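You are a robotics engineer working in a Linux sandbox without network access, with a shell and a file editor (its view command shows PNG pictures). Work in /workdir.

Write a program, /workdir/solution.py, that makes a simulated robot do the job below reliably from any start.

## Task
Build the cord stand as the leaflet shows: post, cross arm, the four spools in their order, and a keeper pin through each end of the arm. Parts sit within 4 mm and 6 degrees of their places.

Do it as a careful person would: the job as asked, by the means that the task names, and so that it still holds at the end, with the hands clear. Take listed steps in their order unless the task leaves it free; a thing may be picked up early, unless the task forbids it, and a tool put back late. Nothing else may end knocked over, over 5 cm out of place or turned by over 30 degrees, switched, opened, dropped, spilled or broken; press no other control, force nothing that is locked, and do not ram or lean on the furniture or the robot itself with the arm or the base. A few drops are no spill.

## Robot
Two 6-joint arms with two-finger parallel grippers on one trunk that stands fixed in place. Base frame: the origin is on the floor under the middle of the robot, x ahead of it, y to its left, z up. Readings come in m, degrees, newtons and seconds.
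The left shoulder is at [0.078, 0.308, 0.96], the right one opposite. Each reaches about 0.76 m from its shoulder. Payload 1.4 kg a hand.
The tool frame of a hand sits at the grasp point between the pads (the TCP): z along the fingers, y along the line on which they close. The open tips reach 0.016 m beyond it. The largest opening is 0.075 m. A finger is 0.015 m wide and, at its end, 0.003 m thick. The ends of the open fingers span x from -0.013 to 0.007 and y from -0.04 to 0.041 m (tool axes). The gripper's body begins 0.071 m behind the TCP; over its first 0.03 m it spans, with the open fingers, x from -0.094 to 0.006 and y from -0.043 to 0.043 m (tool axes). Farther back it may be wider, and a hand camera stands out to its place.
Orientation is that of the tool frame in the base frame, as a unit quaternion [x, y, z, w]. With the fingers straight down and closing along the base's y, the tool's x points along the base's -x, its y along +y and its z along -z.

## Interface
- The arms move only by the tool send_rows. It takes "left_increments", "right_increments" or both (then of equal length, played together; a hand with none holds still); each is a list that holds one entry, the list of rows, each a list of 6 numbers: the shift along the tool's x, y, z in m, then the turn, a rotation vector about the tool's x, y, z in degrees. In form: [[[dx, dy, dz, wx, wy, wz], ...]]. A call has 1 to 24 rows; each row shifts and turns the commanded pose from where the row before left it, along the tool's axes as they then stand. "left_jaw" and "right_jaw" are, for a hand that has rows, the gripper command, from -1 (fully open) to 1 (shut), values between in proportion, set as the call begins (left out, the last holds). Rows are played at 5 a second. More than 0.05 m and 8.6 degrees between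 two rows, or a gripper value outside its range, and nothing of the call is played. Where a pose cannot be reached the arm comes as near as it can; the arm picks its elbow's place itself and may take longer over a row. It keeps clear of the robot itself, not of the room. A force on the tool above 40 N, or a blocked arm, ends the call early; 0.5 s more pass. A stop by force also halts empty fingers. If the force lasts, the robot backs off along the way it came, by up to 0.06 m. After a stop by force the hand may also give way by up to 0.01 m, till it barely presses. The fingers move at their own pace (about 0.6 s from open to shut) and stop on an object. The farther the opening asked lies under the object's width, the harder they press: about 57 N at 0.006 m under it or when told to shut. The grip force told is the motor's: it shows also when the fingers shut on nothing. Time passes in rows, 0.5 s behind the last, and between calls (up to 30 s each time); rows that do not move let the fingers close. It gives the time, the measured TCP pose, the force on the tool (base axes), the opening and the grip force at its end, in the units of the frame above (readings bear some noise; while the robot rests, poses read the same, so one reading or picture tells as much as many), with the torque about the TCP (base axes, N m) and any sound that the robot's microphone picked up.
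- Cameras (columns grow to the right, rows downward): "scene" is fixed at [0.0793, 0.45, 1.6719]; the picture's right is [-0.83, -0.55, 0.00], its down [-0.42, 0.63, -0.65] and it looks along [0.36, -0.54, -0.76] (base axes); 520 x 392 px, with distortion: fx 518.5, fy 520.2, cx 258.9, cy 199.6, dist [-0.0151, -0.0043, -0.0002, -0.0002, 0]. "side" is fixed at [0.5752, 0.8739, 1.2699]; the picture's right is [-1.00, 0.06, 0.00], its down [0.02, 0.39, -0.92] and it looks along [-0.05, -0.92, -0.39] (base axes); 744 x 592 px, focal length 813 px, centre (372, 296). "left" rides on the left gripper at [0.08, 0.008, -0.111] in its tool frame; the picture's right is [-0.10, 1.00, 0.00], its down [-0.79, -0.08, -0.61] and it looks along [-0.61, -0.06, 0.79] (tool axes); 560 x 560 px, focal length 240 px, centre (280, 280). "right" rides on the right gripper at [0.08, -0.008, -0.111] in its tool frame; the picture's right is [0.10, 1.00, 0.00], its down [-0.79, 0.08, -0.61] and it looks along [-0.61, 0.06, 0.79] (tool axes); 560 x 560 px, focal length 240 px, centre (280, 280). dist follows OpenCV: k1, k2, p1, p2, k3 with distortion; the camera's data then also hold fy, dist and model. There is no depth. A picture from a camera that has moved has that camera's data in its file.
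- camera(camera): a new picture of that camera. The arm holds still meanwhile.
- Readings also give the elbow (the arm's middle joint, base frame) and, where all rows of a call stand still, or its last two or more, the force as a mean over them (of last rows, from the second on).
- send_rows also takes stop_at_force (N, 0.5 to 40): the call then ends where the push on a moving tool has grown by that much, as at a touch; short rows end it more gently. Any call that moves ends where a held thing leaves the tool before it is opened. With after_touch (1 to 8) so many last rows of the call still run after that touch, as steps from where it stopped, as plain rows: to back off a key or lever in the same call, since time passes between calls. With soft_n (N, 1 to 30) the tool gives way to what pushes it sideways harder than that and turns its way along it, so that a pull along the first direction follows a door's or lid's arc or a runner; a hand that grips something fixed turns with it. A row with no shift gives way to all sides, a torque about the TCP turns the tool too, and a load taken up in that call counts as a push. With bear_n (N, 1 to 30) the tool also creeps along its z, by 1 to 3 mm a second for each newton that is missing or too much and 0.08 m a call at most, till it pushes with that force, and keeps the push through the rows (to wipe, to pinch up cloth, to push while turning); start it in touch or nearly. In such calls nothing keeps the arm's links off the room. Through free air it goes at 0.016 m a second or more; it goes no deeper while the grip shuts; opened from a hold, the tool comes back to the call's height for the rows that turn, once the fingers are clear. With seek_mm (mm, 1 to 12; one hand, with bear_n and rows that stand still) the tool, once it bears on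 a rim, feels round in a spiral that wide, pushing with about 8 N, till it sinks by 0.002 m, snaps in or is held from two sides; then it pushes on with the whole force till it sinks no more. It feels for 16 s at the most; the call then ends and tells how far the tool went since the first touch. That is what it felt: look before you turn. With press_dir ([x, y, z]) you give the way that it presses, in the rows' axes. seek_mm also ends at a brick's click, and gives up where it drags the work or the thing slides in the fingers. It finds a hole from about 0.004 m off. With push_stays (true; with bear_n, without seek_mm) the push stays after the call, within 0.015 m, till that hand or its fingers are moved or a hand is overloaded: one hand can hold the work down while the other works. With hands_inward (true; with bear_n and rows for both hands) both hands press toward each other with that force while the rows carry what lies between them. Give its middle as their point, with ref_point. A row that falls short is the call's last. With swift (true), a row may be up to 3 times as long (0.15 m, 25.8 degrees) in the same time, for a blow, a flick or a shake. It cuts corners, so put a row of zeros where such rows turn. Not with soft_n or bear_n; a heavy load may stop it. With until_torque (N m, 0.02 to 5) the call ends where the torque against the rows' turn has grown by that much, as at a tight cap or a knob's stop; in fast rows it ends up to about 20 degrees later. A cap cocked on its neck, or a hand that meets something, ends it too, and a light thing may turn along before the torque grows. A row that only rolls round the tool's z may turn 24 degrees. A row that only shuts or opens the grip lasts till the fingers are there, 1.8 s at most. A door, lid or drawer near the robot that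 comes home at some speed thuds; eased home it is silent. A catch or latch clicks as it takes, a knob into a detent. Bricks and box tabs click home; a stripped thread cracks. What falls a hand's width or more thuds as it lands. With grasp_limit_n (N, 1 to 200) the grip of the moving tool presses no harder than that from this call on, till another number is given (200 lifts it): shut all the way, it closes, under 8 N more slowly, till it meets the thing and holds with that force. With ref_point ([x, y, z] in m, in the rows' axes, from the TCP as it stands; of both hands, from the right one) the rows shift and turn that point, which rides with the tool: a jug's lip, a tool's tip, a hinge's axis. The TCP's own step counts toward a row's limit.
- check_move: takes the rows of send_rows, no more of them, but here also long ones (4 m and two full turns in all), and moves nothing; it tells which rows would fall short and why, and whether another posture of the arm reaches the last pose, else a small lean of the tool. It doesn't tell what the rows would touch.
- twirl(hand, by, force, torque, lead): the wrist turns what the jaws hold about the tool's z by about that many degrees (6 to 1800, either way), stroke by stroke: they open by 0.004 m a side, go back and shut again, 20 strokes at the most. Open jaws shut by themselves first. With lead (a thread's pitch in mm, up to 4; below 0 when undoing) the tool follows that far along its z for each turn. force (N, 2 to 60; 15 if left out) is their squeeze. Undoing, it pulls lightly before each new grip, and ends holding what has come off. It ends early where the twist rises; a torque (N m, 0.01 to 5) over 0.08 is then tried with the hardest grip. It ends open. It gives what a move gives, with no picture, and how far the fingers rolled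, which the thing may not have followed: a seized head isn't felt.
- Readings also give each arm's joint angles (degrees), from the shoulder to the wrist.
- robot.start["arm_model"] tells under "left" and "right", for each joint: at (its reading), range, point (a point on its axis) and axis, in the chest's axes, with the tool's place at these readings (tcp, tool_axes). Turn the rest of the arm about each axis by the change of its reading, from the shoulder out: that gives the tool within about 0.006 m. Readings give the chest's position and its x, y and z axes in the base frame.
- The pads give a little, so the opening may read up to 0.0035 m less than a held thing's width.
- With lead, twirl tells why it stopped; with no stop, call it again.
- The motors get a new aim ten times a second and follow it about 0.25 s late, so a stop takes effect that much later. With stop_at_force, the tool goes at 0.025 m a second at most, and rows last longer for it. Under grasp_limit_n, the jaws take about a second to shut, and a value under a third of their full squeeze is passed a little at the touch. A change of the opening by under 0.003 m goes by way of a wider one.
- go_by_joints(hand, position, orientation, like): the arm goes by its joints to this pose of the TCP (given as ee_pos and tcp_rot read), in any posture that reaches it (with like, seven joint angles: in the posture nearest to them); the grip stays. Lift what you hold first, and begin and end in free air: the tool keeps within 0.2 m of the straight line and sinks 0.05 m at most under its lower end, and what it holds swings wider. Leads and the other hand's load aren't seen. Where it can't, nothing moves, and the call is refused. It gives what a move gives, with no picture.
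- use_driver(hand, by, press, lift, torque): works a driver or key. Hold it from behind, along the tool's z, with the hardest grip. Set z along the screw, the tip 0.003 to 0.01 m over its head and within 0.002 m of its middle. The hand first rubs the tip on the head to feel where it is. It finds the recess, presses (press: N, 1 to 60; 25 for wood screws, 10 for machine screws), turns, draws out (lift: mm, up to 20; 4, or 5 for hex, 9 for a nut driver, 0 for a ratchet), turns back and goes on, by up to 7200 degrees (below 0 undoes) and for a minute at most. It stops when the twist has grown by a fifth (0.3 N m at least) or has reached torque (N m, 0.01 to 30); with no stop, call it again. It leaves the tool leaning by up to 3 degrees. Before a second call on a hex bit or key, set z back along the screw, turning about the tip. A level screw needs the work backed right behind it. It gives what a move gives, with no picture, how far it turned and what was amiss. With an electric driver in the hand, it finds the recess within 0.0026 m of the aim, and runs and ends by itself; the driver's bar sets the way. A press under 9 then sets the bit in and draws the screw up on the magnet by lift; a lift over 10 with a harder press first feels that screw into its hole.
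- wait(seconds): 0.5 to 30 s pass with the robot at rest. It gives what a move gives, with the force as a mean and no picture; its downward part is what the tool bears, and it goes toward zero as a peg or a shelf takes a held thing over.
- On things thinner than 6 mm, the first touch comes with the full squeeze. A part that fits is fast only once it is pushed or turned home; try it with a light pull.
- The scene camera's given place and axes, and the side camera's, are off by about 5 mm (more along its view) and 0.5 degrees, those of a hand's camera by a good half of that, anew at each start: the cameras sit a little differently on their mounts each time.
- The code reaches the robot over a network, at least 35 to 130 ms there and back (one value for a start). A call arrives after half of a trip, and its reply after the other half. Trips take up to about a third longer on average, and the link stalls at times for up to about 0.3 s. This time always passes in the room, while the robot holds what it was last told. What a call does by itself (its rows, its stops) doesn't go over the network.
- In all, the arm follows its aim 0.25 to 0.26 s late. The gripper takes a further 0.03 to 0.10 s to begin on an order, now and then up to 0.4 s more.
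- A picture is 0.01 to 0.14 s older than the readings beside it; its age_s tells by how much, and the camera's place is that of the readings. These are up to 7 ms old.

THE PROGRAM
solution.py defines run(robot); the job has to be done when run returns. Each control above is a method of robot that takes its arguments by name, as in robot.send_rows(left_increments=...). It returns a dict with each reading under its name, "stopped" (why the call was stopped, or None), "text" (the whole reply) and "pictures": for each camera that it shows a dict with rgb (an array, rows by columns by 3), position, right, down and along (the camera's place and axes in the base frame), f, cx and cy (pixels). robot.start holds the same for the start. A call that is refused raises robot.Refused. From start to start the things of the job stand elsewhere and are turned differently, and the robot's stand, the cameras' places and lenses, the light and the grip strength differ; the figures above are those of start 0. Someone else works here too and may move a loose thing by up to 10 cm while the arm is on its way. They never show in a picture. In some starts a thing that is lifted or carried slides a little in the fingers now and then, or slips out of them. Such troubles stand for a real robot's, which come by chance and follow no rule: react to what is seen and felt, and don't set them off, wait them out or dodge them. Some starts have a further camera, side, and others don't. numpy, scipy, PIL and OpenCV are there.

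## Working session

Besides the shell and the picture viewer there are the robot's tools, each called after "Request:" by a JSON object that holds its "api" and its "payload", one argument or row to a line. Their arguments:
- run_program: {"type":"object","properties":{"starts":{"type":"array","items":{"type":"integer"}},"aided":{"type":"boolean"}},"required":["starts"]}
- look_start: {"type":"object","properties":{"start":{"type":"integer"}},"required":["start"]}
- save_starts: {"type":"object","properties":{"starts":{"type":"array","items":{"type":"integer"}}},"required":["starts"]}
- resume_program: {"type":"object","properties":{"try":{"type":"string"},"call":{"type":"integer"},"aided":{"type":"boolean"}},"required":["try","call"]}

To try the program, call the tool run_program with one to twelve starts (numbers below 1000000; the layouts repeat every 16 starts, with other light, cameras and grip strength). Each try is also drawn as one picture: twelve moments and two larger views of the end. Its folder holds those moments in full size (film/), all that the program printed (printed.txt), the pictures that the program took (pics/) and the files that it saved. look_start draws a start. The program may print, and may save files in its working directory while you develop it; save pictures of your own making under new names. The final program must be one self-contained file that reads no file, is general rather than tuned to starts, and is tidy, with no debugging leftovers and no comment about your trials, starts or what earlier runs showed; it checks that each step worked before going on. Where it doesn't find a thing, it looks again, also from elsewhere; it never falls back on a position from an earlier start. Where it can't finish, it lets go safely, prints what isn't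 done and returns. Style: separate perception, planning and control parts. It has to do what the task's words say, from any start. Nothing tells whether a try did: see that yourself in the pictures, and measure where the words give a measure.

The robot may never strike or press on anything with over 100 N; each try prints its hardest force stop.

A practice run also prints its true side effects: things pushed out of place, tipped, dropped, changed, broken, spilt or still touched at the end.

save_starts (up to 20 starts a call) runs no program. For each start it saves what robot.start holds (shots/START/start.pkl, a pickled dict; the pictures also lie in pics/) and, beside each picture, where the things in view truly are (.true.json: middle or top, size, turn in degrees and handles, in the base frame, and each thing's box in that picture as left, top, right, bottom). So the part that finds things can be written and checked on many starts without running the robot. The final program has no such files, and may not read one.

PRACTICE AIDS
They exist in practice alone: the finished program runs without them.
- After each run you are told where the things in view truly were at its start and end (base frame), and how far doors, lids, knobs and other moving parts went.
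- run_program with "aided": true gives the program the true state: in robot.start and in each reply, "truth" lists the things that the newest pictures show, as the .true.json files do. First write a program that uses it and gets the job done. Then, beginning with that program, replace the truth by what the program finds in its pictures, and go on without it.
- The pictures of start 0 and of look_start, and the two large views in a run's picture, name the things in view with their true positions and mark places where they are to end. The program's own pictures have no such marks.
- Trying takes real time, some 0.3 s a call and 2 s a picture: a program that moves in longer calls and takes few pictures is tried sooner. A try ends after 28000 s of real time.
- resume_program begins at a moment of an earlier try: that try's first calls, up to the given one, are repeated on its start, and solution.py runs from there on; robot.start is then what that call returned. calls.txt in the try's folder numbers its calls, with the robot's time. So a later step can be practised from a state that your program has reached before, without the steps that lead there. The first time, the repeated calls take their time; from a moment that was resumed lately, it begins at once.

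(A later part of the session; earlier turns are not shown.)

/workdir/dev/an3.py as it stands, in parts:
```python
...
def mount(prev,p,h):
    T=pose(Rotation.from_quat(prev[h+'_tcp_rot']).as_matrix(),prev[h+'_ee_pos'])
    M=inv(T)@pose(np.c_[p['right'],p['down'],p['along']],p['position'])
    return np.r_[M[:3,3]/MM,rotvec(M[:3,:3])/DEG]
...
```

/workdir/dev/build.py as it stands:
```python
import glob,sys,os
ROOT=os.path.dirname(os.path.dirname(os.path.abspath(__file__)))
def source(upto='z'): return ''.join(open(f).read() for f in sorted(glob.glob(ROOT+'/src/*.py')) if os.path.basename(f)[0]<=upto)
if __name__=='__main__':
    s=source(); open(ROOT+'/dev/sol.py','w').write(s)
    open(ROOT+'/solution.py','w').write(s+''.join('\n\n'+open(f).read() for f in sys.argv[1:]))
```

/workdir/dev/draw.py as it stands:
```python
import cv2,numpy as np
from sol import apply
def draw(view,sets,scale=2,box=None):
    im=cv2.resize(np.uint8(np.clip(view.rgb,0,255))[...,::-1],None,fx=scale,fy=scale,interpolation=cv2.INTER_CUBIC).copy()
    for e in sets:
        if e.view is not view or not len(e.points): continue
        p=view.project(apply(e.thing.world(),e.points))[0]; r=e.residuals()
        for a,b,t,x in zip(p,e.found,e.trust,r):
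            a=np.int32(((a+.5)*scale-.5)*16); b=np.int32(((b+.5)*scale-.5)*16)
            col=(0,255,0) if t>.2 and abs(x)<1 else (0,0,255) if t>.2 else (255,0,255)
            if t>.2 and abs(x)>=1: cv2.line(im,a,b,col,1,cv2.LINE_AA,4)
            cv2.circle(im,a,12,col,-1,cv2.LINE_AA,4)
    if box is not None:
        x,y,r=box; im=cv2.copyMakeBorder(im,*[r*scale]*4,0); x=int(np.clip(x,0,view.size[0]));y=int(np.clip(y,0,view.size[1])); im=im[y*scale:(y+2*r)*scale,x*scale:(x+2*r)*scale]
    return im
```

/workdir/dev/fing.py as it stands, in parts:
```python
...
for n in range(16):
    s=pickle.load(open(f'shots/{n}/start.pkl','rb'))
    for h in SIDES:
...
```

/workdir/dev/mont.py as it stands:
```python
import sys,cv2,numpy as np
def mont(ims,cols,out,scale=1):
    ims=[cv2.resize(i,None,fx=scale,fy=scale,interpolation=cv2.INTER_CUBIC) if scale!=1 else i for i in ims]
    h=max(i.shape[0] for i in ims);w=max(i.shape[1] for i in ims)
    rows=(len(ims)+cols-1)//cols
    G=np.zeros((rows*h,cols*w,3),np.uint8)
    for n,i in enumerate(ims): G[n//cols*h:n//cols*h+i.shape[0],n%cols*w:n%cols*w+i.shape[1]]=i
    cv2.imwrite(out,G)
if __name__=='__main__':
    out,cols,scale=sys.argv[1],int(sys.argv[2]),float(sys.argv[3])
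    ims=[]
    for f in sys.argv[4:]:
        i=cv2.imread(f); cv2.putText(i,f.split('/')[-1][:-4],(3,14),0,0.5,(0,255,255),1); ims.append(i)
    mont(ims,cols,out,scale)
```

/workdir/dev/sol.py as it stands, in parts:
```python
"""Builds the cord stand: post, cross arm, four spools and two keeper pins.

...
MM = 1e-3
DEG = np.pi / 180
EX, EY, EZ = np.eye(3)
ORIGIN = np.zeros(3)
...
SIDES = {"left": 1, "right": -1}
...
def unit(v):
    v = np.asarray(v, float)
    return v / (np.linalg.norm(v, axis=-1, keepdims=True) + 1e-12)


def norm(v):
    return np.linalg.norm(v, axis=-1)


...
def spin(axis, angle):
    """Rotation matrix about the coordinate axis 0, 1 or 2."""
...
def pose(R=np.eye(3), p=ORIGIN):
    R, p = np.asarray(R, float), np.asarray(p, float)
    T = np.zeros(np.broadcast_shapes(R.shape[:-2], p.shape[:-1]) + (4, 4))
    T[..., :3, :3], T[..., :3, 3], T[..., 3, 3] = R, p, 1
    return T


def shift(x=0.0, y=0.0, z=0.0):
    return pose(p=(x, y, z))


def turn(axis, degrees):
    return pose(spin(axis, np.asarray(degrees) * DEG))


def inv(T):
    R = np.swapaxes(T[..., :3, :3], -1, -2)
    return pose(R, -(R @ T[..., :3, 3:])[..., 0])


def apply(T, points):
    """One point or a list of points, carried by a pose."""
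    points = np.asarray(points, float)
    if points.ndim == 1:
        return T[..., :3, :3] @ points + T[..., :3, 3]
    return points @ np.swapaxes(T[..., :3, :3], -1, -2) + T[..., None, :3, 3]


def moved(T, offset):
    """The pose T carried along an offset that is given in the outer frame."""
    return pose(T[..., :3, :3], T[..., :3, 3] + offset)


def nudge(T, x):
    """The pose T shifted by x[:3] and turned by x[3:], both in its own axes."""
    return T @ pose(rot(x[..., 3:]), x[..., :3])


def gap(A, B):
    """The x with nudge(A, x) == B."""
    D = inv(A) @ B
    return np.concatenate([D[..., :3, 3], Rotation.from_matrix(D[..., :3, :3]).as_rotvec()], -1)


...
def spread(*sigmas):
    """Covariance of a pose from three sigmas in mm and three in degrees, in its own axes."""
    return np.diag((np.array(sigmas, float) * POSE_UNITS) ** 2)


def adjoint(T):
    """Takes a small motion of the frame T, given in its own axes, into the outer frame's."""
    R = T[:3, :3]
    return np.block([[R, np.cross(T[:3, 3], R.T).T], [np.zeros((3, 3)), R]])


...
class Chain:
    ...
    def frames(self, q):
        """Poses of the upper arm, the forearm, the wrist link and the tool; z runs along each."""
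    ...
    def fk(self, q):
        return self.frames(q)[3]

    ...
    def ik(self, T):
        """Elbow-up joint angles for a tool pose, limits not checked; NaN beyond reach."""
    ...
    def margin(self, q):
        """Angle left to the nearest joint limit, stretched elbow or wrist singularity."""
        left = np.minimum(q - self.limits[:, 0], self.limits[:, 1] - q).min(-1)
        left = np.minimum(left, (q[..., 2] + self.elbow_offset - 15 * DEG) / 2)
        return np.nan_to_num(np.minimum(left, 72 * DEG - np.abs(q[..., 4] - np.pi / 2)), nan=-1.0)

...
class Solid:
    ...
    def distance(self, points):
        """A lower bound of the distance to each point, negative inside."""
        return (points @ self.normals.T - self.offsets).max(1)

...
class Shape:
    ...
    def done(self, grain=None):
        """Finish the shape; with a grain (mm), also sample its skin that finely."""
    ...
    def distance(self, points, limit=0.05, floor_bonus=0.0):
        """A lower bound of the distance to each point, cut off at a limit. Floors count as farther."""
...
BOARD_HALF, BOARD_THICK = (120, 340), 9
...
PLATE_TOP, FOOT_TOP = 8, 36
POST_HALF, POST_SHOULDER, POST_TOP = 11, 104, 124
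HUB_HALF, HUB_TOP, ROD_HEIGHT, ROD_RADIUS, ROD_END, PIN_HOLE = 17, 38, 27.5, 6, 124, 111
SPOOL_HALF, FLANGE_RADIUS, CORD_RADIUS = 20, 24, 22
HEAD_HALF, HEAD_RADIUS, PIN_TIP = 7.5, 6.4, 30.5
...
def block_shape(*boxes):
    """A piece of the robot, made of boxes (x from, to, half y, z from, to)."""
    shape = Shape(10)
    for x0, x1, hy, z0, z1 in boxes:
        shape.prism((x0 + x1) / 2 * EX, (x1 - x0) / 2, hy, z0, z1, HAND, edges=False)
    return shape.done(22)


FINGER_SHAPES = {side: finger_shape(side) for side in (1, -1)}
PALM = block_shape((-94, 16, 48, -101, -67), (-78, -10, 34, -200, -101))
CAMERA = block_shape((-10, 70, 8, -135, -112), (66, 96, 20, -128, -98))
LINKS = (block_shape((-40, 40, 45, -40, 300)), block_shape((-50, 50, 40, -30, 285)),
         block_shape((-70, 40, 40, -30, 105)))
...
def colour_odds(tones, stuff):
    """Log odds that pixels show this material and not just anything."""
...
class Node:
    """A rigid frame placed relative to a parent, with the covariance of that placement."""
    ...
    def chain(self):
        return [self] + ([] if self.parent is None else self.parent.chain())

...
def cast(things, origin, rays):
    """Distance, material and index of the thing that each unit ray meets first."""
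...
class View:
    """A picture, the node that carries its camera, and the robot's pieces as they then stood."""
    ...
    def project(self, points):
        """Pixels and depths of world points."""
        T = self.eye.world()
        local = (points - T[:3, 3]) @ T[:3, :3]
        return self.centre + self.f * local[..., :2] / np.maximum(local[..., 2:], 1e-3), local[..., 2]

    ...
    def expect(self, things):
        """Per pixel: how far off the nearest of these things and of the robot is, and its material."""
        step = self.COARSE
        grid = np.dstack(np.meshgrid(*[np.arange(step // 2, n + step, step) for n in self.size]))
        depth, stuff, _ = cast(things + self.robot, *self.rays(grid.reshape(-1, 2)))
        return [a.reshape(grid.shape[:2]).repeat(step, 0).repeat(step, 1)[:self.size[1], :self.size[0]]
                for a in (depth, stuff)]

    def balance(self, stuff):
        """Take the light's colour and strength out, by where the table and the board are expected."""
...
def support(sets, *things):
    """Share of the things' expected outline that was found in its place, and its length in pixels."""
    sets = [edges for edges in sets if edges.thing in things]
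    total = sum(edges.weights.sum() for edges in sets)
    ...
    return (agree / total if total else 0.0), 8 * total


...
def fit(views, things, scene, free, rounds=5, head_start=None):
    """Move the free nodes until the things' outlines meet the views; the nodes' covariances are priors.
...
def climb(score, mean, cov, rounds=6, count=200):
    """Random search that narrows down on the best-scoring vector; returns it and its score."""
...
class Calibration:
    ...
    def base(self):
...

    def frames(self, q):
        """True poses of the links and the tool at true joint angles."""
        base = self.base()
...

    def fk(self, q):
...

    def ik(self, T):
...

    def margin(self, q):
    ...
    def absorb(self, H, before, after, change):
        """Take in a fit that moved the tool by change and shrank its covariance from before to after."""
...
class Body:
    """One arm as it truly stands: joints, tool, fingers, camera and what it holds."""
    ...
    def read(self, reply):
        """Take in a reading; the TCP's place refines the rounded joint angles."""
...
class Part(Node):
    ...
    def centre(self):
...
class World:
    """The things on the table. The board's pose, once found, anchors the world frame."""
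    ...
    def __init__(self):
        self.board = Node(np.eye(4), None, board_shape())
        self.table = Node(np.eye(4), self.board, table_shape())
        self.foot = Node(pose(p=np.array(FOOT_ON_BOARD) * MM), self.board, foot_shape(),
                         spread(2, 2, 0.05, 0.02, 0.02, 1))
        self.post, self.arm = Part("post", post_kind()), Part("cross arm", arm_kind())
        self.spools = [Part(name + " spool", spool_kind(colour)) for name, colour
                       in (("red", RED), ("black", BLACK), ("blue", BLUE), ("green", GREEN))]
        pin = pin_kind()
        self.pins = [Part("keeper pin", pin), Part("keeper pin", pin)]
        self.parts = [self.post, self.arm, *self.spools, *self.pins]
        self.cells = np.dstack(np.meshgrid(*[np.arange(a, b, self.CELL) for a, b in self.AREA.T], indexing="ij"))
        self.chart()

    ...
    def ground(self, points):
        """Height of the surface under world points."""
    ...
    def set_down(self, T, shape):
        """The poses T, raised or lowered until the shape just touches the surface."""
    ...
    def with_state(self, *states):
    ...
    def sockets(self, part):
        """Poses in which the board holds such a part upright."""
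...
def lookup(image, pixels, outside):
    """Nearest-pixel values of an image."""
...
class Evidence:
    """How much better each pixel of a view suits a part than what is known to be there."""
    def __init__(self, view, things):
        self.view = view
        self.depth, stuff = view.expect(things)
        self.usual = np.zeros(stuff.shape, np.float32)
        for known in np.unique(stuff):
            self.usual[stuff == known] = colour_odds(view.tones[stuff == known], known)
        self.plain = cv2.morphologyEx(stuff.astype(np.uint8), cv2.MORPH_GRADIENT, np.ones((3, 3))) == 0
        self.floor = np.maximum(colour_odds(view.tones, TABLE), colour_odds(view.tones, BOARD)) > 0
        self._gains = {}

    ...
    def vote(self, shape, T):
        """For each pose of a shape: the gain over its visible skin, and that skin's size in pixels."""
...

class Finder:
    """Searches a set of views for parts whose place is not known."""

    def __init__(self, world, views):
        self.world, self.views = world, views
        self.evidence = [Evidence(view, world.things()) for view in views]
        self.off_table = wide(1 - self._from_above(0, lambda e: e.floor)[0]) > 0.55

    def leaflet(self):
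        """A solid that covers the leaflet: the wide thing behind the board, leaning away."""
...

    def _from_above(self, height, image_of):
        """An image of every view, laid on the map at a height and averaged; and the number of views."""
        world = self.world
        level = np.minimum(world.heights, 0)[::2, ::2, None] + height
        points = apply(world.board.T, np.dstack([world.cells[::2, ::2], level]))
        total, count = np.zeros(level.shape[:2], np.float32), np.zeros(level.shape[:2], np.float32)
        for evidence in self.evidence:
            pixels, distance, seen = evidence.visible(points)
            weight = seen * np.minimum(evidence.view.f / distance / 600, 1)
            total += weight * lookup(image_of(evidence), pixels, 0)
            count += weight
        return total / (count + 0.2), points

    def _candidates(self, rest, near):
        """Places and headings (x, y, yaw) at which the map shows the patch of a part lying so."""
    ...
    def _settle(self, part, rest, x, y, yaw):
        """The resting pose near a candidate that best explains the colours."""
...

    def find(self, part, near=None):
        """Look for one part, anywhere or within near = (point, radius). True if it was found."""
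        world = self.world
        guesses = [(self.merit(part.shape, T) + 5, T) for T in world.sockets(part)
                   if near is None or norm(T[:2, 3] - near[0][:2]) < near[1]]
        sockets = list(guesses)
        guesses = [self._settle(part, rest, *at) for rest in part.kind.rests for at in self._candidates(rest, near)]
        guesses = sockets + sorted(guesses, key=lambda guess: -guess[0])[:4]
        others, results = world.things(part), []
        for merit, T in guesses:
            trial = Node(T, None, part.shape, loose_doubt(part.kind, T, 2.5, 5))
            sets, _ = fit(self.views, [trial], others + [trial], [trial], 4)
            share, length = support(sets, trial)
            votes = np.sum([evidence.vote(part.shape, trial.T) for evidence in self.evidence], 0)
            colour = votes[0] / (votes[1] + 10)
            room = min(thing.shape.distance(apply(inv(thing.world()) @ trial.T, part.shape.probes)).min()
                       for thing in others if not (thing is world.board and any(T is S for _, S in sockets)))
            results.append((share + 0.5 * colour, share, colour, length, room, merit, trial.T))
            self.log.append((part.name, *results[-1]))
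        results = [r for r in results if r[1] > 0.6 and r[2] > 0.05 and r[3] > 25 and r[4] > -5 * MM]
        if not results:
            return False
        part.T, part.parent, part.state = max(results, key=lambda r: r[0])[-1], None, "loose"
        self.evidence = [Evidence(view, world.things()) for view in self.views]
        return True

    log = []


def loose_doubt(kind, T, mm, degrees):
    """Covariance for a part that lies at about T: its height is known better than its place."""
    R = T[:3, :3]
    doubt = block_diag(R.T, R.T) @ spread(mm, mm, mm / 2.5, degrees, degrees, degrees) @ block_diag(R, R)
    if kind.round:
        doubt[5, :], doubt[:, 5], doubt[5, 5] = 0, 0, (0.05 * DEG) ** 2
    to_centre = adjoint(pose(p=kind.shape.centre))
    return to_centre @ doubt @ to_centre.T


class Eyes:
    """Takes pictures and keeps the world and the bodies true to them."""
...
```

View /workdir/v/a.png

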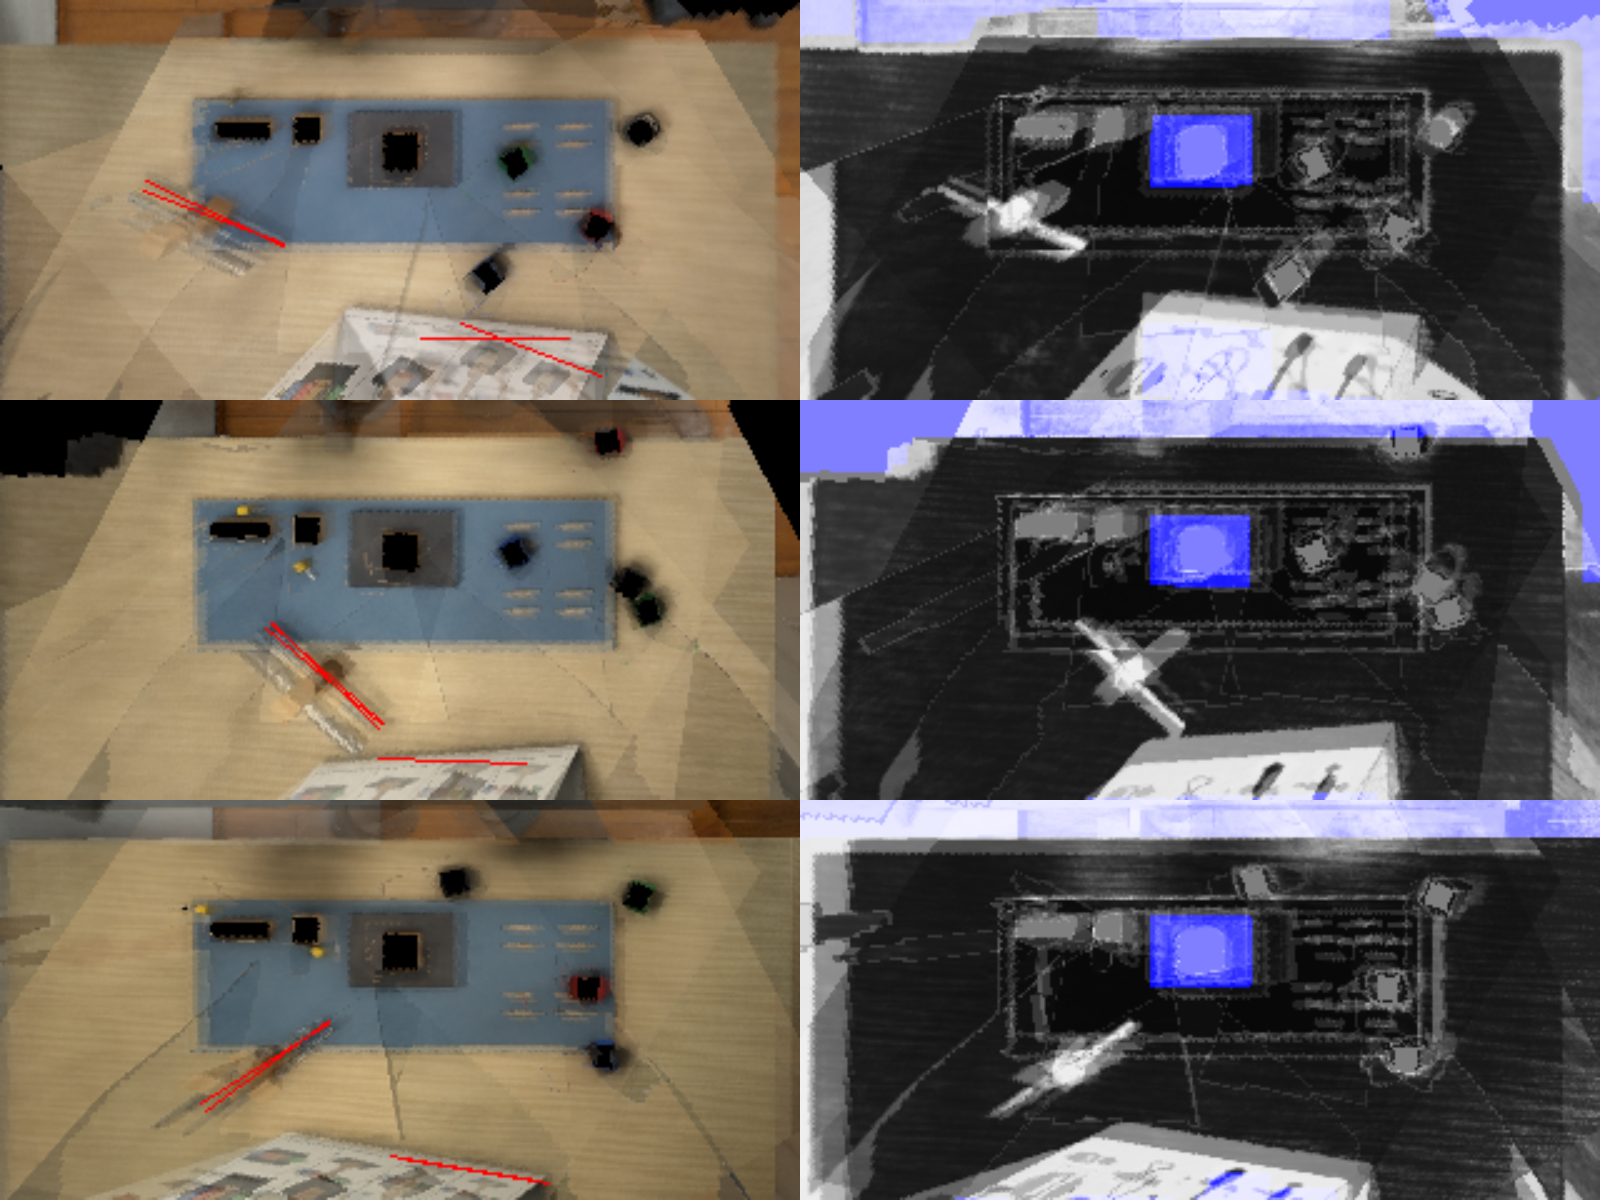

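```bash
cd /workdir; python - <<'E'
p='src/f_eyes.py'; s=open(p).read()
s=s.replace("        self.floor = np.maximum(colour_odds(view.tones, TABLE), colour_odds(view.tones, BOARD)) > 0\n",
"        self.floor = (stuff != TABLE) | (self.usual > np.maximum(colour_odds(view.tones, STEEL), 0))\n")
a=s.index("class Finder:"); b=s.index("    def _from_above(")
a=s.index("    def find(self, part, near=None):")
s=s[:a]+'''    def find(self, part, near=None):
        """Look for one part, anywhere or within near = (point, radius). True if it was found."""
        world = self.world
        guesses = [self._settle(part, rest, *at) for rest in part.kind.rests for at in self._candidates(rest, near)]
        guesses = [T for _, T in sorted(guesses, key=lambda guess: -guess[0])[:4]]
        others, results = world.things(part), []
        for T in guesses + world.sockets(part):
            trial = Node(T, None, part.shape, loose_doubt(part.kind, T, 2.5, 5))
            sets, (cov,) = fit(self.views, [trial], others + [trial], [trial], 4)
            share, length = support(sets, trial)
            gain, area = np.sum([evidence.vote(part.shape, trial.T) for evidence in self.evidence], 0)
            room = min(thing.shape.distance(apply(inv(thing.world()) @ trial.T, part.shape.probes)).min()
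                       for thing in others if thing is not world.board)
            if share > 0.58 and length > 40 and gain > 0.1 * area and room > -4 * MM:
                results.append((share + 0.5 * gain / area, trial.T, cov))
        if not results:
            return False
        _, part.T, part.cov = max(results, key=lambda result: result[0])
        part.parent, part.state = None, "loose"
        self.evidence = [Evidence(view, world.things()) for view in self.views]
        return True


def in_axes_of(T, cov):
    """A covariance given in the outer frame's axes, as seen in the axes of T."""
    R = block_diag(T[:3, :3], T[:3, :3])
    return R.T @ cov @ R


def about_centre(kind, cov):
    """A part's covariance from that of its middle; a round part's spin is not estimated."""
    if kind.round:
        cov = cov.copy()
        cov[5, :], cov[:, 5], cov[5, 5] = 0, 0, (0.05 * DEG) ** 2
    to_centre = adjoint(pose(p=kind.shape.centre))
    return to_centre @ cov @ to_centre.T


def loose_doubt(kind, T, mm, degrees):
    """Covariance for a part that lies at about T: its height is known better than its place."""
    return about_centre(kind, in_axes_of(T, spread(mm, mm, mm / 2.5, degrees / 1.5, degrees / 1.5, degrees)))


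def grip_doubt(kind, T, mm, degrees):
    """Covariance for a part at about T in the tool frame: it slides and turns between the pads."""
    to_part = adjoint(inv(T))
    cov = to_part @ spread(mm, mm / 5, mm, degrees / 4, degrees, degrees / 4) @ to_part.T
    return about_centre(kind, cov) if kind.round else cov


def refit(views, part, scene, doubts):
    """Measure a part anew, doubting its pose more and more until it fits the views.

    Returns True if it fits, False if it is not there, and None if too little of it shows.
    """
    first, cov = part.T, part.cov
    results = []
    for doubt in doubts:
        part.T, part.cov = first, cov + doubt
        sets, (after,) = fit(views, [part], scene, [part], 4)
        share, length = support(sets, part)
        results.append((share - 0.05 * len(results), length, part.T, after))
        if share > 0.78 or length < 40:
            break
    share, length, T, after = max(results, key=lambda result: result[0])
    fits = share > 0.5 and length >= 40
    part.T, part.cov = (T, after) if fits else (first, cov)
    return True if fits else (False if length >= 70 else None)


class Eyes:
    """Takes pictures and keeps the world and the bodies true to them."""

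    def __init__(self, robot, world, bodies):
        self.robot, self.world, self.bodies = robot, world, bodies
        self.fixed = {}
        for name in ("scene", "side"):
            picture = robot.start["pictures"].get(name)
            if picture is not None:
                axes = np.column_stack([picture["right"], picture["down"], picture["along"]])
                self.fixed[name] = Node(pose(Rotation.from_matrix(axes).as_matrix(), picture["position"]),
                                        cov=spread(8, 8, 14, 0.7, 0.7, 0.7))

    def _take(self, name):
        picture = self.robot.camera(camera=name)["pictures"][name]
        own = self.bodies.get(name)
        pieces = [piece for body in self.bodies.values() if body is not own for piece in body.pieces()]
        if own is None:
            return View(picture, self.fixed[name], pieces)
        return View(picture, own.eye, pieces + own.fingers + [own.palm])

    def _blueness(self, view):
        """+1 where a view shows the board, -1 where it doesn't, 0 where the robot is in the way."""
        free = cv2.erode((view.expect([])[1] == ANY).astype(np.uint8), np.ones((9, 9)))
        blue = np.tanh(6 * (view.tones[..., 2] - view.tones[..., 1] - 0.18))
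        return cv2.GaussianBlur(blue * free, (0, 0), 2)

    def _board_pattern(self):
        """Points on and around the board, in its frame, with +1 for those that are blue."""
        world = self.world
        points = np.dstack([world.cells, world.heights])[::5, ::5].reshape(-1, 3)
        signs = np.where(world.stuffs[::5, ::5].ravel() == BOARD, 1.0, -1.0)
        near = (np.abs(points[:, :2]) < (np.array(BOARD_HALF) + 45) * MM).all(1)
        return points[near], signs[near]

    def find_board(self, with_hands):
        """Place the board, and with it the world. Returns the fixed cameras' views, or None."""
        views = [self._take(name) for name in list(self.fixed) + list(self.bodies) * with_hands]
        maps = [self._blueness(view) for view in views]
        points, signs = self._board_pattern()

        def poses(v):
            return pose(spin(2, v[:, 3]), v[:, :3])

        def score(v):
            placed = apply(poses(v), points)
            agree = sum(lookup(image, view.project(placed)[0], 0) @ signs for view, image in zip(views, maps))
            return agree - 8 * ((v[:, 2] - 0.75) / 0.015) ** 2

        cov = np.diag(np.array([0.08, 0.12, 0.01, 6 * DEG]) ** 2)
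        best, agreement = climb(score, np.array([0.47, 0, 0.75, 0]), cov, 9)
        if agreement < 0.25 * len(points):
            return None
        self.world.board.T = poses(best[None])[0]
        return [view for view in views[:len(self.fixed)] if self._register(view, view.eye, True) is not None]

    def _align(self, view, node):
        """Bring a camera whose place is known only roughly near enough for the edges to be found."""
        points, signs = self._board_pattern()
        points = apply(self.world.board.T, points)
        first, eye_in_node = node.T, inv(node.world()) @ view.eye.world()
        depth = view.project(points)[1]
        weights = signs * np.clip(view.f / np.maximum(depth, 0.1) / 600, 0, 1.5) * (depth > 0.05)
        image, precision = self._blueness(view), np.linalg.inv(node.cov)

        def score(x):
            local = apply(inv(nudge(first, x) @ eye_in_node), points)
            pixels = view.centre + view.f * local[..., :2] / np.maximum(local[..., 2:], 1e-3)
            return lookup(image, pixels, 0) @ weights - 2 * ((x @ precision) * x).sum(1)

        return nudge(first, climb(score, np.zeros(6), 1.5 * node.cov, 8)[0])

    def _register(self, view, node, rough):
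        """Fit a camera's node to the board and the foot. Returns its covariance then, or None."""
        world = self.world
        landmarks = [world.board, world.foot]
        first, cov, foot, tones = node.T, node.cov, world.foot.T, view.tones
        for attempt in range(int(rough), 3):
            node.cov = cov * (1, 1, 9)[attempt]
            view.tones = tones.copy()
            node.T = guess = self._align(view, node) if attempt else first
            view.balance(view.expect(world.things())[1])
            node.T = first
            sets, (after, foot_after) = fit([view], landmarks, world.things(), [node, world.foot], 5,
                                            (guess, spread(5, 5, 5, 1, 1, 1)) if attempt else None)
            share, length = support(sets, *landmarks)
            if share > 0.6 or (length < 100 and not attempt):
                world.foot.cov = foot_after + spread(0.1, 0.1, 0.001, 0.001, 0.001, 0.05)
                information = np.linalg.inv(after) - np.linalg.inv(node.cov) + np.linalg.inv(cov)
                node.cov = after + spread(0.1, 0.1, 0.1, 0.01, 0.01, 0.01)
                return np.linalg.inv(information)
            node.T, node.cov, world.foot.T = first, cov, foot
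        return None

    def _fit_mount(self, view, body):
        """The fingers' outline tells how the camera sits on the hand."""
        sets, (cov,) = fit([view], body.fingers, [], [body.eye], 4)
        if support(sets, *body.fingers)[0] > 0.6:
            body.mount, body.mount_cov = body.eye.T, cov + spread(0.2, 0.2, 0.2, 0.02, 0.02, 0.02)
            body.mount_pictures += 1
        body.eye.T = body.mount

    def look(self, name):
        """A new picture with its camera placed by what it shows, or None if it can't be placed."""
        view = self._take(name)
        body = self.bodies.get(name)
        if body is None:
            return None if self._register(view, view.eye, False) is None else view
        if body.mount_pictures < 3 and body.held is None and body.opening > 0.07:
            self._fit_mount(view, body)
        tool, predicted, before = body.tool, body.tool.T, body.tool.cov
        after = self._register(view, tool, np.trace(before[3:, 3:]) > (1.2 * DEG) ** 2)
        if after is None:
            return None
        body.model.absorb(body.H, before, after, gap(predicted, tool.T))
        body.q = body.model.ik(tool.T)
        return view

    def measure(self, views, part):
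        """Measure a part whose pose is about known. True: done, False: it's not there, None: not seen."""
        kind, T = part.kind, part.T
        if part.state == "held":
            doubts = [grip_doubt(kind, T, *by) for by in ((0.3, 0.7), (2.5, 5), (6, 12))]
        elif part.state == "built":
            doubts = [about_centre(kind, spread(*by)) for by in ((0.2,) * 3 + (0.3,) * 3, (2,) * 3 + (2,) * 3)]
        else:
            doubts = [loose_doubt(kind, T, *by) for by in ((0.8, 1.5), (3, 6), (7, 12))]
        return refit(views, part, self.world.things(), doubts)

    def review(self, view):
        """Measure the loose parts that show well in a view; those that have gone are lost."""
        for part in self.world.with_state("loose"):
            near = norm(part.centre() - view.eye.world()[:3, 3]) < 0.45
            if near and self.measure([view], part) is False:
                part.state = "lost"
'''
open(p,'w').write(s)
E
cat > src/g_plan.py <<'E'


# ============================================================================
# PLANNING
# ============================================================================

class Seat:
    """Where a part belongs on the thing that carries it. It goes in along the seat's -z."""

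    def __init__(self, base, T, tip, depth, let_go, slack, force):
        self.base, self.T, self.force = base, T, force
        self.tip, self.depth, self.let_go, self.slack = -tip * MM * EZ, depth * MM, let_go * MM, slack * MM

    def goal(self, out=0.0):
        """The part's pose in the world while it is still so far out."""
        return self.base.world() @ self.T @ shift(z=out)


def post_seat(world):
    return Seat(world.foot, shift(z=PLATE_TOP * MM), 0, FOOT_TOP - PLATE_TOP, 0, 0.8, 15)


def arm_seat(world):
    return Seat(world.post, shift(z=POST_SHOULDER * MM) @ turn(2, 90), 0, POST_TOP - POST_SHOULDER, 0, 1.0, 15)


def spool_seat(world, end, rank):
    """The end is +1 for the robot's left; the rank counts the spools between this one and the hub."""
    middle = HUB_HALF + SPOOL_HALF * (1 + 2 * rank)
    T = shift(end * middle * MM, 0, ROD_HEIGHT * MM) @ turn(1, 90 * end)
    return Seat(world.arm, T, SPOOL_HALF, ROD_END + SPOOL_HALF - middle, 0, 1.2, 2)


def pin_seat(world, end):
    T = shift(end * PIN_HOLE * MM, 0, (ROD_HEIGHT + ROD_RADIUS + HEAD_HALF) * MM)
    return Seat(world.arm, T, PIN_TIP, PIN_TIP - HEAD_HALF, 10, 0.6, 2)


def leaflet_steps(world):
    """The leaflet's steps: the parts that will do, and their seat."""
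    red, black, blue, green = world.spools
    return [([world.post], post_seat(world)), ([world.arm], arm_seat(world)),
            ([red], spool_seat(world, -1, 0)), ([black], spool_seat(world, 1, 0)),
            ([blue], spool_seat(world, -1, 1)), ([green], spool_seat(world, 1, 1)),
            (world.pins, pin_seat(world, -1)), (world.pins, pin_seat(world, 1))]


def nearest_twin(kind, T, like):
    """The pose that looks the same as T and is turned least from like."""
    twins = T @ kind.twins
    T = twins[np.einsum("kij,ij->k", twins[:, :3, :3], like[:3, :3]).argmax()]
    return T @ pose(spin(2, gap(T, like)[5])) if kind.round else T


# ----------------------------------------------------------------------------
# Grips
# ----------------------------------------------------------------------------

def finger_probes(opening):
    return np.vstack([FINGER_SHAPES[k].probes + k * opening / 2 * EY for k in (1, -1)])


HAND_PROBES = np.vstack([PALM.probes, CAMERA.probes])


class Grips:
    """Poses of the tool in a part's frame, with their widths and costs. Some serve only to carry."""

    def __init__(self, kind):
        rows = [(frame @ turn(1, 180 + tilt) @ pose(p=-np.array(pad) * MM), width * MM, cost, fits)
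                for frame, tilt, pad, width, cost, fits in getattr(self, "_" + kind.name)()]
        rows = [row for row in rows if self._clear(kind.shape, *row[:2])]
        self.T, self.width, self.cost, self.fits = (np.array(column) for column in zip(*rows))

    @staticmethod
    def _clear(shape, T, width):
        return (shape.distance(apply(T, finger_probes(width + 6 * MM))).min() > 0.5 * MM
                and shape.distance(apply(T, HAND_PROBES)).min() > 10 * MM)

    @staticmethod
    def _post():
        for height, tilt in itertools.product((72, 90), range(-120, 121, 15)):
            yield shift(z=height * MM), tilt, (-2, 0, 0), 2 * POST_HALF, abs(tilt) / 150, True

    @staticmethod
    def _arm():
        for roll, tilt in itertools.product((0, 90, 180, 270), range(-45, 46, 15)):
            width = HUB_TOP if roll % 180 else 2 * HUB_HALF
            yield shift(z=20 * MM) @ turn(0, roll), tilt, (-2, 0, 2), width, abs(tilt) / 150, roll == 0
        for x, roll, tilt in itertools.product((-36, 36), range(0, 360, 15), (-30, -15, 0, 15, 30)):
            frame = shift(x * MM, 0, ROD_HEIGHT * MM) @ turn(0, roll)
            yield frame, tilt, (-1, 0, 5), 2 * ROD_RADIUS, 1.5, True

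    @staticmethod
    def _spool():
        for tilt in range(0, 180, 10):
            yield np.eye(4), tilt, (-3.5, 0, 2), 2 * CORD_RADIUS, abs(tilt - 90) / 120, True
        yield turn(0, 90), 0, (-3.5, 0, -4), 2 * SPOOL_HALF, 0.5, False

    @staticmethod
    def _pin():
        for tilt, (depth, cost) in itertools.product(range(0, 360, 10), ((5, 0), (8.5, 0.3), (10.5, 0.6))):
            yield np.eye(4), tilt, (0, 0, depth), 2 * HEAD_RADIUS, cost, True


# ----------------------------------------------------------------------------
# Room to move
# ----------------------------------------------------------------------------

TRUNK = Node(np.eye(4), None, block_shape((-200, 150, 420, 780, 905)))
WIDEST = 0.075


def clearance(points, obstacles, floor_bonus=0.0, limit=0.025):
    points = points.reshape(-1, 3)
    return min(thing.shape.distance(apply(inv(thing.world()), points), limit, floor_bonus).min()
               for thing in obstacles)


class Space:
    """The room that some obstacles leave to one arm."""

    def __init__(self, body, obstacles):
        self.body, self.model, self.obstacles = body, body.model, obstacles

    def joints(self, poses):
        """The joint angles for tool poses, or None if one of them is out of reach."""
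        q = self.model.ik(poses)
        return q if self.model.margin(q).min() > 2.5 * DEG else None

    def arm_room(self, q):
        """Least clearance of the links, the palm and the camera, whose shapes are rough."""
        _, fore, wrist, tool = self.model.frames(q)
        points = np.concatenate([apply(fore, LINKS[1].probes), apply(wrist, LINKS[2].probes),
                                 apply(tool, HAND_PROBES)], -2)
        return clearance(points, self.obstacles) - 8 * MM

    def finger_room(self, poses, opening):
        """Least clearance of the fingers, which may come nearer to a floor than to other things."""
        return clearance(apply(poses, finger_probes(opening)), self.obstacles, 3.5 * MM)

    def room(self, q, opening):
        """Least clearance of the whole arm and of what it holds."""
        tool, held = self.model.fk(q), self.body.held
        least = min(self.arm_room(q), clearance(apply(tool, finger_probes(opening)), self.obstacles))
        if held is not None:
            least = min(least, clearance(apply(tool @ held.T, held.shape.probes), self.obstacles))
        return least

    def _between(self, a, b):
        """Postures on the way from a to b, about 20 mm apart for the hand."""
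        A, B = self.model.fk(np.array([a, b]))
        x = gap(A, B)
        count = int(max((norm(x[:3]) + 0.12 * norm(x[3:])) / 0.02, np.abs(b - a).max() / (4 * DEG))) + 2
        return np.linspace(a, b, count)

    def _raised(self, q, height):
        """A posture so much higher, drawn back toward the shoulder if need be."""
        T = self.model.fk(q)
        inward = unit((self.body.chain.base - T[:3, 3]) * (1, 1, 0))
        for back in (0, 0.3, 0.7, 1.2):
            raised = self.joints(moved(T, height * (EZ + back * inward)))
            if raised is not None:
                return raised
        return q

    def route(self, goal, opening):
        """Postures from the present one to a goal, clear of everything; None if there is no way."""
        start = self.body.q
        ends = [(self.model.fk(q)[:3, 3], self.room(q, opening)) for q in (start, goal)]

        def free(path):
            places = self.model.fk(path)[:, :3, 3]
            need = np.min([room - 2 * MM + 0.12 * norm(places - end) for end, room in ends], 0).clip(None, 12 * MM)
            return self.model.margin(path[1:]).min() > 0 and all(
                self.room(path[k:k + 3], opening) >= need[k:k + 3].min() for k in range(0, len(path), 3))

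        random = np.random.default_rng(2)
        heights = sorted(itertools.product((0, 0.04, 0.09, 0.15, 0.22), repeat=2), key=sum)
        for attempt, (first, last) in enumerate(heights * 3):
            stops = [start, self._raised(start, first), self._raised(goal, last), goal]
            if attempt >= len(heights):
                stops.insert(2, self._raised((stops[1] + stops[2]) / 2 + random.normal(0, 15 * DEG, 6), 0.08))
            path = np.vstack([start] + [self._between(a, b)[1:] for a, b in zip(stops, stops[1:])
                                        if np.abs(a - b).max() > 0.1 * DEG] + [goal])
            if free(path):
                return path
        return None


def strain(margin):
    """The cost of working near a joint's limit."""
    return np.where(margin > 3 * DEG, np.maximum(1 - margin / (20 * DEG), 0) ** 2 * 2, np.inf)


def crowding(room, least, plenty):
    """The cost of a small clearance."""
    return np.inf if room < least else 3 * max((plenty - room) / (plenty - least), 0) ** 2


class Visit:
    """How the open hand gets to and from a tool pose: the way it backs off, and its opening."""

    def __init__(self, tool, away, opening, cost):
        self.tool, self.away, self.opening, self.cost = tool, away, opening, cost


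class Leg:
    """One carry of a part by one hand, to a resting place or to its seat."""

    def __init__(self, body, width, take, give, target, final):
        self.body, self.width, self.take, self.give = body, width, take, give
        self.target, self.final = target, final


class Planner:
    """Chooses hands, grips, resting places and viewpoints."""

    STAND_OFF, LIFT, HOVER = 0.055, 0.045, 0.012

    def __init__(self, world, bodies):
        self.world, self.bodies = world, bodies
        self.grips = {part.kind.name: Grips(part.kind) for part in self.world.parts[:3] + self.world.pins[:1]}

    def obstacles(self, *but):
        """What stands on and around the table."""
        things = [thing for thing in self.world.things(*but) if thing not in self.world.with_state("held")]
        return things + [TRUNK] + [self.world.leaflet] * (self.world.leaflet is not None)

    def space(self, body):
        """The room that is there just now, with the other arm where it stands."""
        other = next(b for b in self.bodies.values() if b is not body)
        return Space(body, self.obstacles() + other.pieces() + [other.held] * (other.held is not None))

    def _visit(self, space, tool, width, part):
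        """The best way for the open hand to and from a part (a node) that it holds at this pose."""
        best = Visit(tool, ORIGIN, width, np.inf)
        for up in (0, 0.5, 2):
            away = unit(up * EZ - tool[:3, 2]) * self.STAND_OFF
            poses = moved(tool, np.linspace(0, 1, 8)[:, None] * away)
            q = space.joints(poses)
            if q is None:
                continue
            cost = crowding(Space(space.body, space.obstacles + [part]).arm_room(q[::2]), 0, 12 * MM) + 0.1 * up
            for spare, price in ((20 * MM, 0), (13 * MM, 0.3), (8 * MM, 1.0), (5 * MM, 2.0)):
                if cost + price < best.cost:
                    total = cost + price + crowding(space.finger_room(poses, width + spare), 2 * MM, 6 * MM)
                    if total < best.cost:
                        best = Visit(tool, away, width + spare, total)
        return best

    def _at_rest(self, space, tool, width, part):
        """Taking a part from where it lies, or putting it there."""
        poses = moved(tool, np.linspace(0, self.LIFT, 5)[:, None] * EZ)
        q = space.joints(poses)
        if q is None or space.finger_room(poses, width) < 2 * MM or space.arm_room(q[::2]) < 0:
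            return Visit(tool, ORIGIN, width, np.inf)
        return self._visit(space, tool, width, part)

    def _at_seat(self, space, tool, width, part, seat):
        """Putting a part into its seat."""
        axis = seat.goal()[:3, 2]
        poses = moved(tool, np.linspace(seat.let_go, seat.depth + self.HOVER, 12)[:, None] * axis)
        q = space.joints(poses)
        if q is None:
            return Visit(tool, ORIGIN, width, np.inf)
        cost = crowding(space.finger_room(poses, width), 1 * MM, 4 * MM) + strain(space.model.margin(q).min())
        if cost < np.inf:
            cost += crowding(space.arm_room(q), 2 * MM, 15 * MM)
        visit = self._visit(space, poses[0], width, part) if cost < np.inf else Visit(tool, ORIGIN, width, 0)
        visit.cost += cost
        return visit

    def _first_guess(self, body, places, kind):
        """For each place, grip and twin: the cost by reach and by the table's surface alone."""
        grips = self.grips[kind.name]
        tools = places[:, None, None] @ kind.twins @ grips.T[:, None]
        costs = np.full(tools.shape[:3], np.inf)
        outline_points = np.vstack([PALM.corners, CAMERA.corners])
        lowest = (tools[..., 2, :3] @ outline_points.T).min(-1) + tools[..., 2, 3]
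        some = (tools[..., 2, 2] < 0.35) & (lowest > self.world.board.T[2, 3])
        costs[some] = strain(body.model.margin(body.model.ik(tools[some])))
        return costs

    def resting_places(self, part, obstacles):
        """Free, level places on the board and the poses in which the part can be left there."""
        world, random, places = self.world, np.random.default_rng(3), []
        others = [thing for thing in obstacles if thing not in (world.table, world.board)]
        for x, y in itertools.product((-0.09, -0.03, 0.03, 0.085), np.arange(-0.30, 0.31, 0.04)):
            for rest in part.kind.rests[:2]:
                for yaw in np.arange(0, 360, 60) + random.uniform(0, 60):
                    T = world.board.T @ shift(x, y) @ turn(2, yaw) @ rest.T
                    points = apply(T, part.shape.corners)
                    points[:, 2] += world.board.T[2, 3] - points[:, 2].min()
                    wider = points + 8 * MM * unit(points - points.mean(0))
                    if np.ptp(world.ground(wider)) < 1 * MM and abs(world.ground(points[0]) - points[:, 2].min()) < MM:
                        T = world.set_down(T, part.shape)
                        if clearance(apply(T, part.shape.probes), others) > 18 * MM:
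                            places.append(T)
        return [places[k] for k in random.permutation(len(places))[:48]]

    def way(self, part, seat, now, later=None, stops=(0, 1, 2)):
        """The first leg of the cheapest way of a part to its seat, and the way's cost; or None.

        now are the obstacles at present, later those once the first leg is done. A way may put
        the part down between legs, to change the grip or the hand; stops says how often.
        """
        later = now if later is None else later
        best = None
        for count in stops:
            if best is None or best[1] > 4.0 * count:
                found = self._search(part, seat, now, later, count)
                if found is not None and (best is None or found[1] < best[1]):
                    best = found
        return best

    def _search(self, part, seat, now, later, stops):
        """Shortest path over places, hands and grips; costs are worked out in full only along it."""
        kind, grips, bodies = part.kind, self.grips[part.kind.name], list(self.bodies.values())
        places = np.array([part.world(), seat.goal()] + (self.resting_places(part, later) if stops else []))
        if stops and len(places) == 2:
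            return None
        costs = np.stack([self._first_guess(body, places, kind) for body in bodies], 1)
        costs[1][:, ~grips.fits] = np.inf
        visits = {}

        def visit(place, hand, grip, twin):
            node = Node(places[place] @ kind.twins[twin], None, part.shape)
            space = Space(bodies[hand], later if place else now)
            arguments = space, node.T @ grips.T[grip], grips.width[grip], node
            return self._at_seat(*arguments, seat) if place == 1 else self._at_rest(*arguments)

        for _ in range(700):
            least = costs.min(3).reshape(len(places), -1)
            carry = np.tile(grips.cost, len(bodies))
            ahead, choices = least[1] + carry, []
            for _ in range(stops):
                onward = (least[2:] + ahead).argmin(1)
                through = least[2:] + (least[2:] + ahead).min(1, keepdims=True)
                choices.append((through.argmin(0), onward))
                ahead = through.min(0) + carry + 3.0
            holds, route = [int((least[0] + ahead).argmin())], [0]
            total = (least[0] + ahead).min()
            if total == np.inf:
                return None
            for where, onward in reversed(choices):
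                route.append(2 + where[holds[-1]])
                holds.append(onward[route[-1] - 2])
            route.append(1)
            keys = [(place, *divmod(hold, len(grips.cost))) for k, hold in enumerate(holds) for place in route[k:k + 2]]
            keys = [(*key, costs[key].argmin()) for key in keys]
            fresh = [key for key in keys[::-1] if key not in visits]
            if not fresh:
                place, hand, grip, twin = keys[1]
                target = places[place] @ kind.twins[twin] @ inv(kind.twins[keys[0][3]])
                return Leg(bodies[hand], grips.width[grip], visits[keys[0]], visits[keys[1]], target, place == 1), total
            for key in fresh:
                visits[key] = visit(*key)
                costs[key] += visits[key].cost
                if visits[key].cost > 1:
                    break
        return None

    def viewpoint(self, body, target, distance, wish):
        """A posture from which the hand's camera sees a point, about along a wished direction."""
        aim = unit(body.mount[:3, :3] @ (0, -0.33, 1))
        tools = pose(spin(2, np.arange(0, 360, 15)[:, None, None] * DEG)
                     @ spin(1, np.arange(90, 226, 12)[:, None] * DEG)
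                     @ spin(2, np.arange(-60, 61, 30) * DEG)).reshape(-1, 4, 4)
        sights = tools[:, :3, :3] @ aim
        eyes = target - distance * sights
        q = body.model.ik(moved(tools, eyes - apply(tools, body.mount[:3, 3])))
        costs = strain(body.model.margin(q)) + 4 * norm(sights - unit(wish)) ** 2
        costs += 0.15 * np.nan_to_num(norm(q - body.q))
        space = self.space(body)
        for k in np.argsort(costs)[:150]:
            if costs[k] == np.inf:
                break
            hidden = cast(space.obstacles, eyes[k], sights[k][None])[0][0] < distance - 0.03
            if not hidden and space.room(q[k], WIDEST) > 12 * MM:
                return q[k]
        return None
E
python - <<'E'
p='/workdir/src/e_world.py'; s=open(p).read()
s=s.replace("        self.parts = [self.post, self.arm, *self.spools, *self.pins]\n","        self.parts = [self.post, self.arm, *self.spools, *self.pins]\n        self.leaflet = None\n")
open(p,'w').write(s)
E
cat > dev/t_start.py <<'E'
import sys,pickle,time,json,glob; sys.path.insert(0,'dev')
from sol import *
from mont import mont
from draw import draw
np.set_printoptions(precision=2,suppress=True,linewidth=200)
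def truth(n):
    d={}
    for f in glob.glob(f'shots/{n%16+16}/pics/*.true.json')+glob.glob(f'shots/{n%16}/pics/*.true.json'):
        for t in json.load(open(f))['things']: d[(t['name'],tuple(np.round(t['centre'],2)))]=t
    return list(d.values())
class Still:
    def __init__(s,n): s.start=pickle.load(open(f'shots/{n}/start.pkl','rb'))
    def camera(s,camera): return s.start
def one(n,verbose=True):
    t0=time.time(); robot=Still(n); W=World(); B={h:Body(robot.start,h) for h in SIDES}; E=Eyes(robot,W,B)
    T=truth(n); foot=[t for t in T if 'foot' in t['name']][0]['centre']; bt=np.array([foot[0]+.04,foot[1],.749])
    V=E.find_board(False); V+=[E.look(c) for c in SIDES]; print(n,[v is not None for v in V],end=' '); V=[v for v in V if v]
    F=Finder(W,V); W.leaflet=F.leaflet(); print('leaflet',W.leaflet and W.leaflet.shape.low)
    for p in W.parts:
        ok=F.find(p); key={'post':'post','cross arm':'cross','keeper pin':'pin'}.get(p.name,p.name.split()[0])
        c=apply(inv(W.board.T),p.centre())+bt; tt=[t for t in T if key in t['name']]
        if tt:
            t=min(tt,key=lambda t:norm(c-t['centre'])); e=(c-t['centre'])*1000
        if verbose and (not ok or not tt or norm(e)>3): print('   ',p.name,ok,e if tt else None)
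    pickle.dump(dict(parts=[(p.state,inv(W.board.T)@p.T) for p in W.parts],bt=bt,leaflet=W.leaflet and W.leaflet.shape.corners),open(f'v/world{n}.pkl','wb'))
    return W,B,E,V
if __name__=='__main__':
    for n in map(int,sys.argv[1:]): one(n)
E
python dev/build.py; export OMP_NUM_THREADS=1; (python dev/t_start.py $(seq 0 15) > /tmp/a.txt &  python dev/t_start.py $(seq 16 31) > /tmp/b.txt; wait); cat /tmp/a.txt /tmp/b.txt
```

```text
0 [True, True, False, True] leaflet [ 0.12  0.38 -0.01]
    keeper pin True [12.85 16.69  0.63]
1 [True, True, True, True] leaflet [ 0.32 -0.13 -0.01]
2 [True, True, True, True] leaflet [ 0.32 -0.34 -0.01]
3 [True, True, True, True] leaflet [ 0.24  0.03 -0.01]
4 [True, True, True, True] leaflet [ 0.32 -0.34 -0.01]
    cross arm False [-564.66   78.26 -748.03]
5 [True, True, True, True] leaflet [ 0.29 -0.3  -0.01]
6 [True, True, True, True] leaflet [ 0.3  -0.05 -0.01]
7 [True, True, True, True] leaflet [ 0.27 -0.31 -0.01]
8 [True, True, True, True] leaflet [ 0.28 -0.29 -0.01]
9 [True, True, True, True] leaflet [ 0.23 -0.1  -0.01]
10 [True, True, True, False] leaflet [ 0.32 -0.18 -0.01]
11 [True, True, True, True] leaflet [ 0.28 -0.27 -0.01]
12 [True, True, True, True] leaflet [ 0.29 -0.37 -0.01]
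13 [True, True, True, True] leaflet [ 0.32  0.08 -0.01]
14 [True, True, True, True] leaflet [ 0.27 -0.37 -0.01]
15 [True, True, True, True] leaflet [ 0.31 -0.01 -0.01]
16 [True, True, True, True] leaflet [ 0.31 -0.36 -0.01]
17 [True, True, True, True] leaflet [ 0.3  -0.08 -0.01]
18 [True, True, True, True] leaflet [ 0.26  0.   -0.01]
19 [True, True, True, True] leaflet [ 0.33 -0.1  -0.01]
    black spool False [-564.86 -372.29 -776.46]
20 [True, True, True, True] leaflet [ 0.29 -0.15 -0.01]
21 [True, True, True, True] leaflet [ 0.3  -0.25 -0.01]
22 [True, True, True, True] leaflet [ 0.33 -0.4  -0.01]
23 [True, True, True, True] leaflet [ 0.27 -0.29 -0.01]
    cross arm True [ 2.63 -5.75 -3.75]
    keeper pin True [-4.7  18.01  0.9 ]
    keeper pin True [ 19.14 -11.58  -0.2 ]
24 [True, True, True, True] leaflet [ 0.29 -0.33 -0.01]
25 [True, True, True, True] leaflet [ 0.24 -0.26 -0.01]
26 [True, True, True, False] leaflet [ 0.28  0.12 -0.01]
    cross arm False [-618.76   55.34 -746.31]
27 [True, True, False, True] leaflet [ 0.32 -0.25 -0.01]
28 [True, True, True, True] leaflet [ 0.25  0.3  -0.01]
29 [True, True, True, True] leaflet [ 0.27  0.06 -0.01]
30 [True, True, True, True] leaflet [ 0.26 -0.39 -0.01]
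31 [True, True, True, True] leaflet [ 0.3  -0.34 -0.01]
    keeper pin False [-379.11  267.89 -769.94]
```

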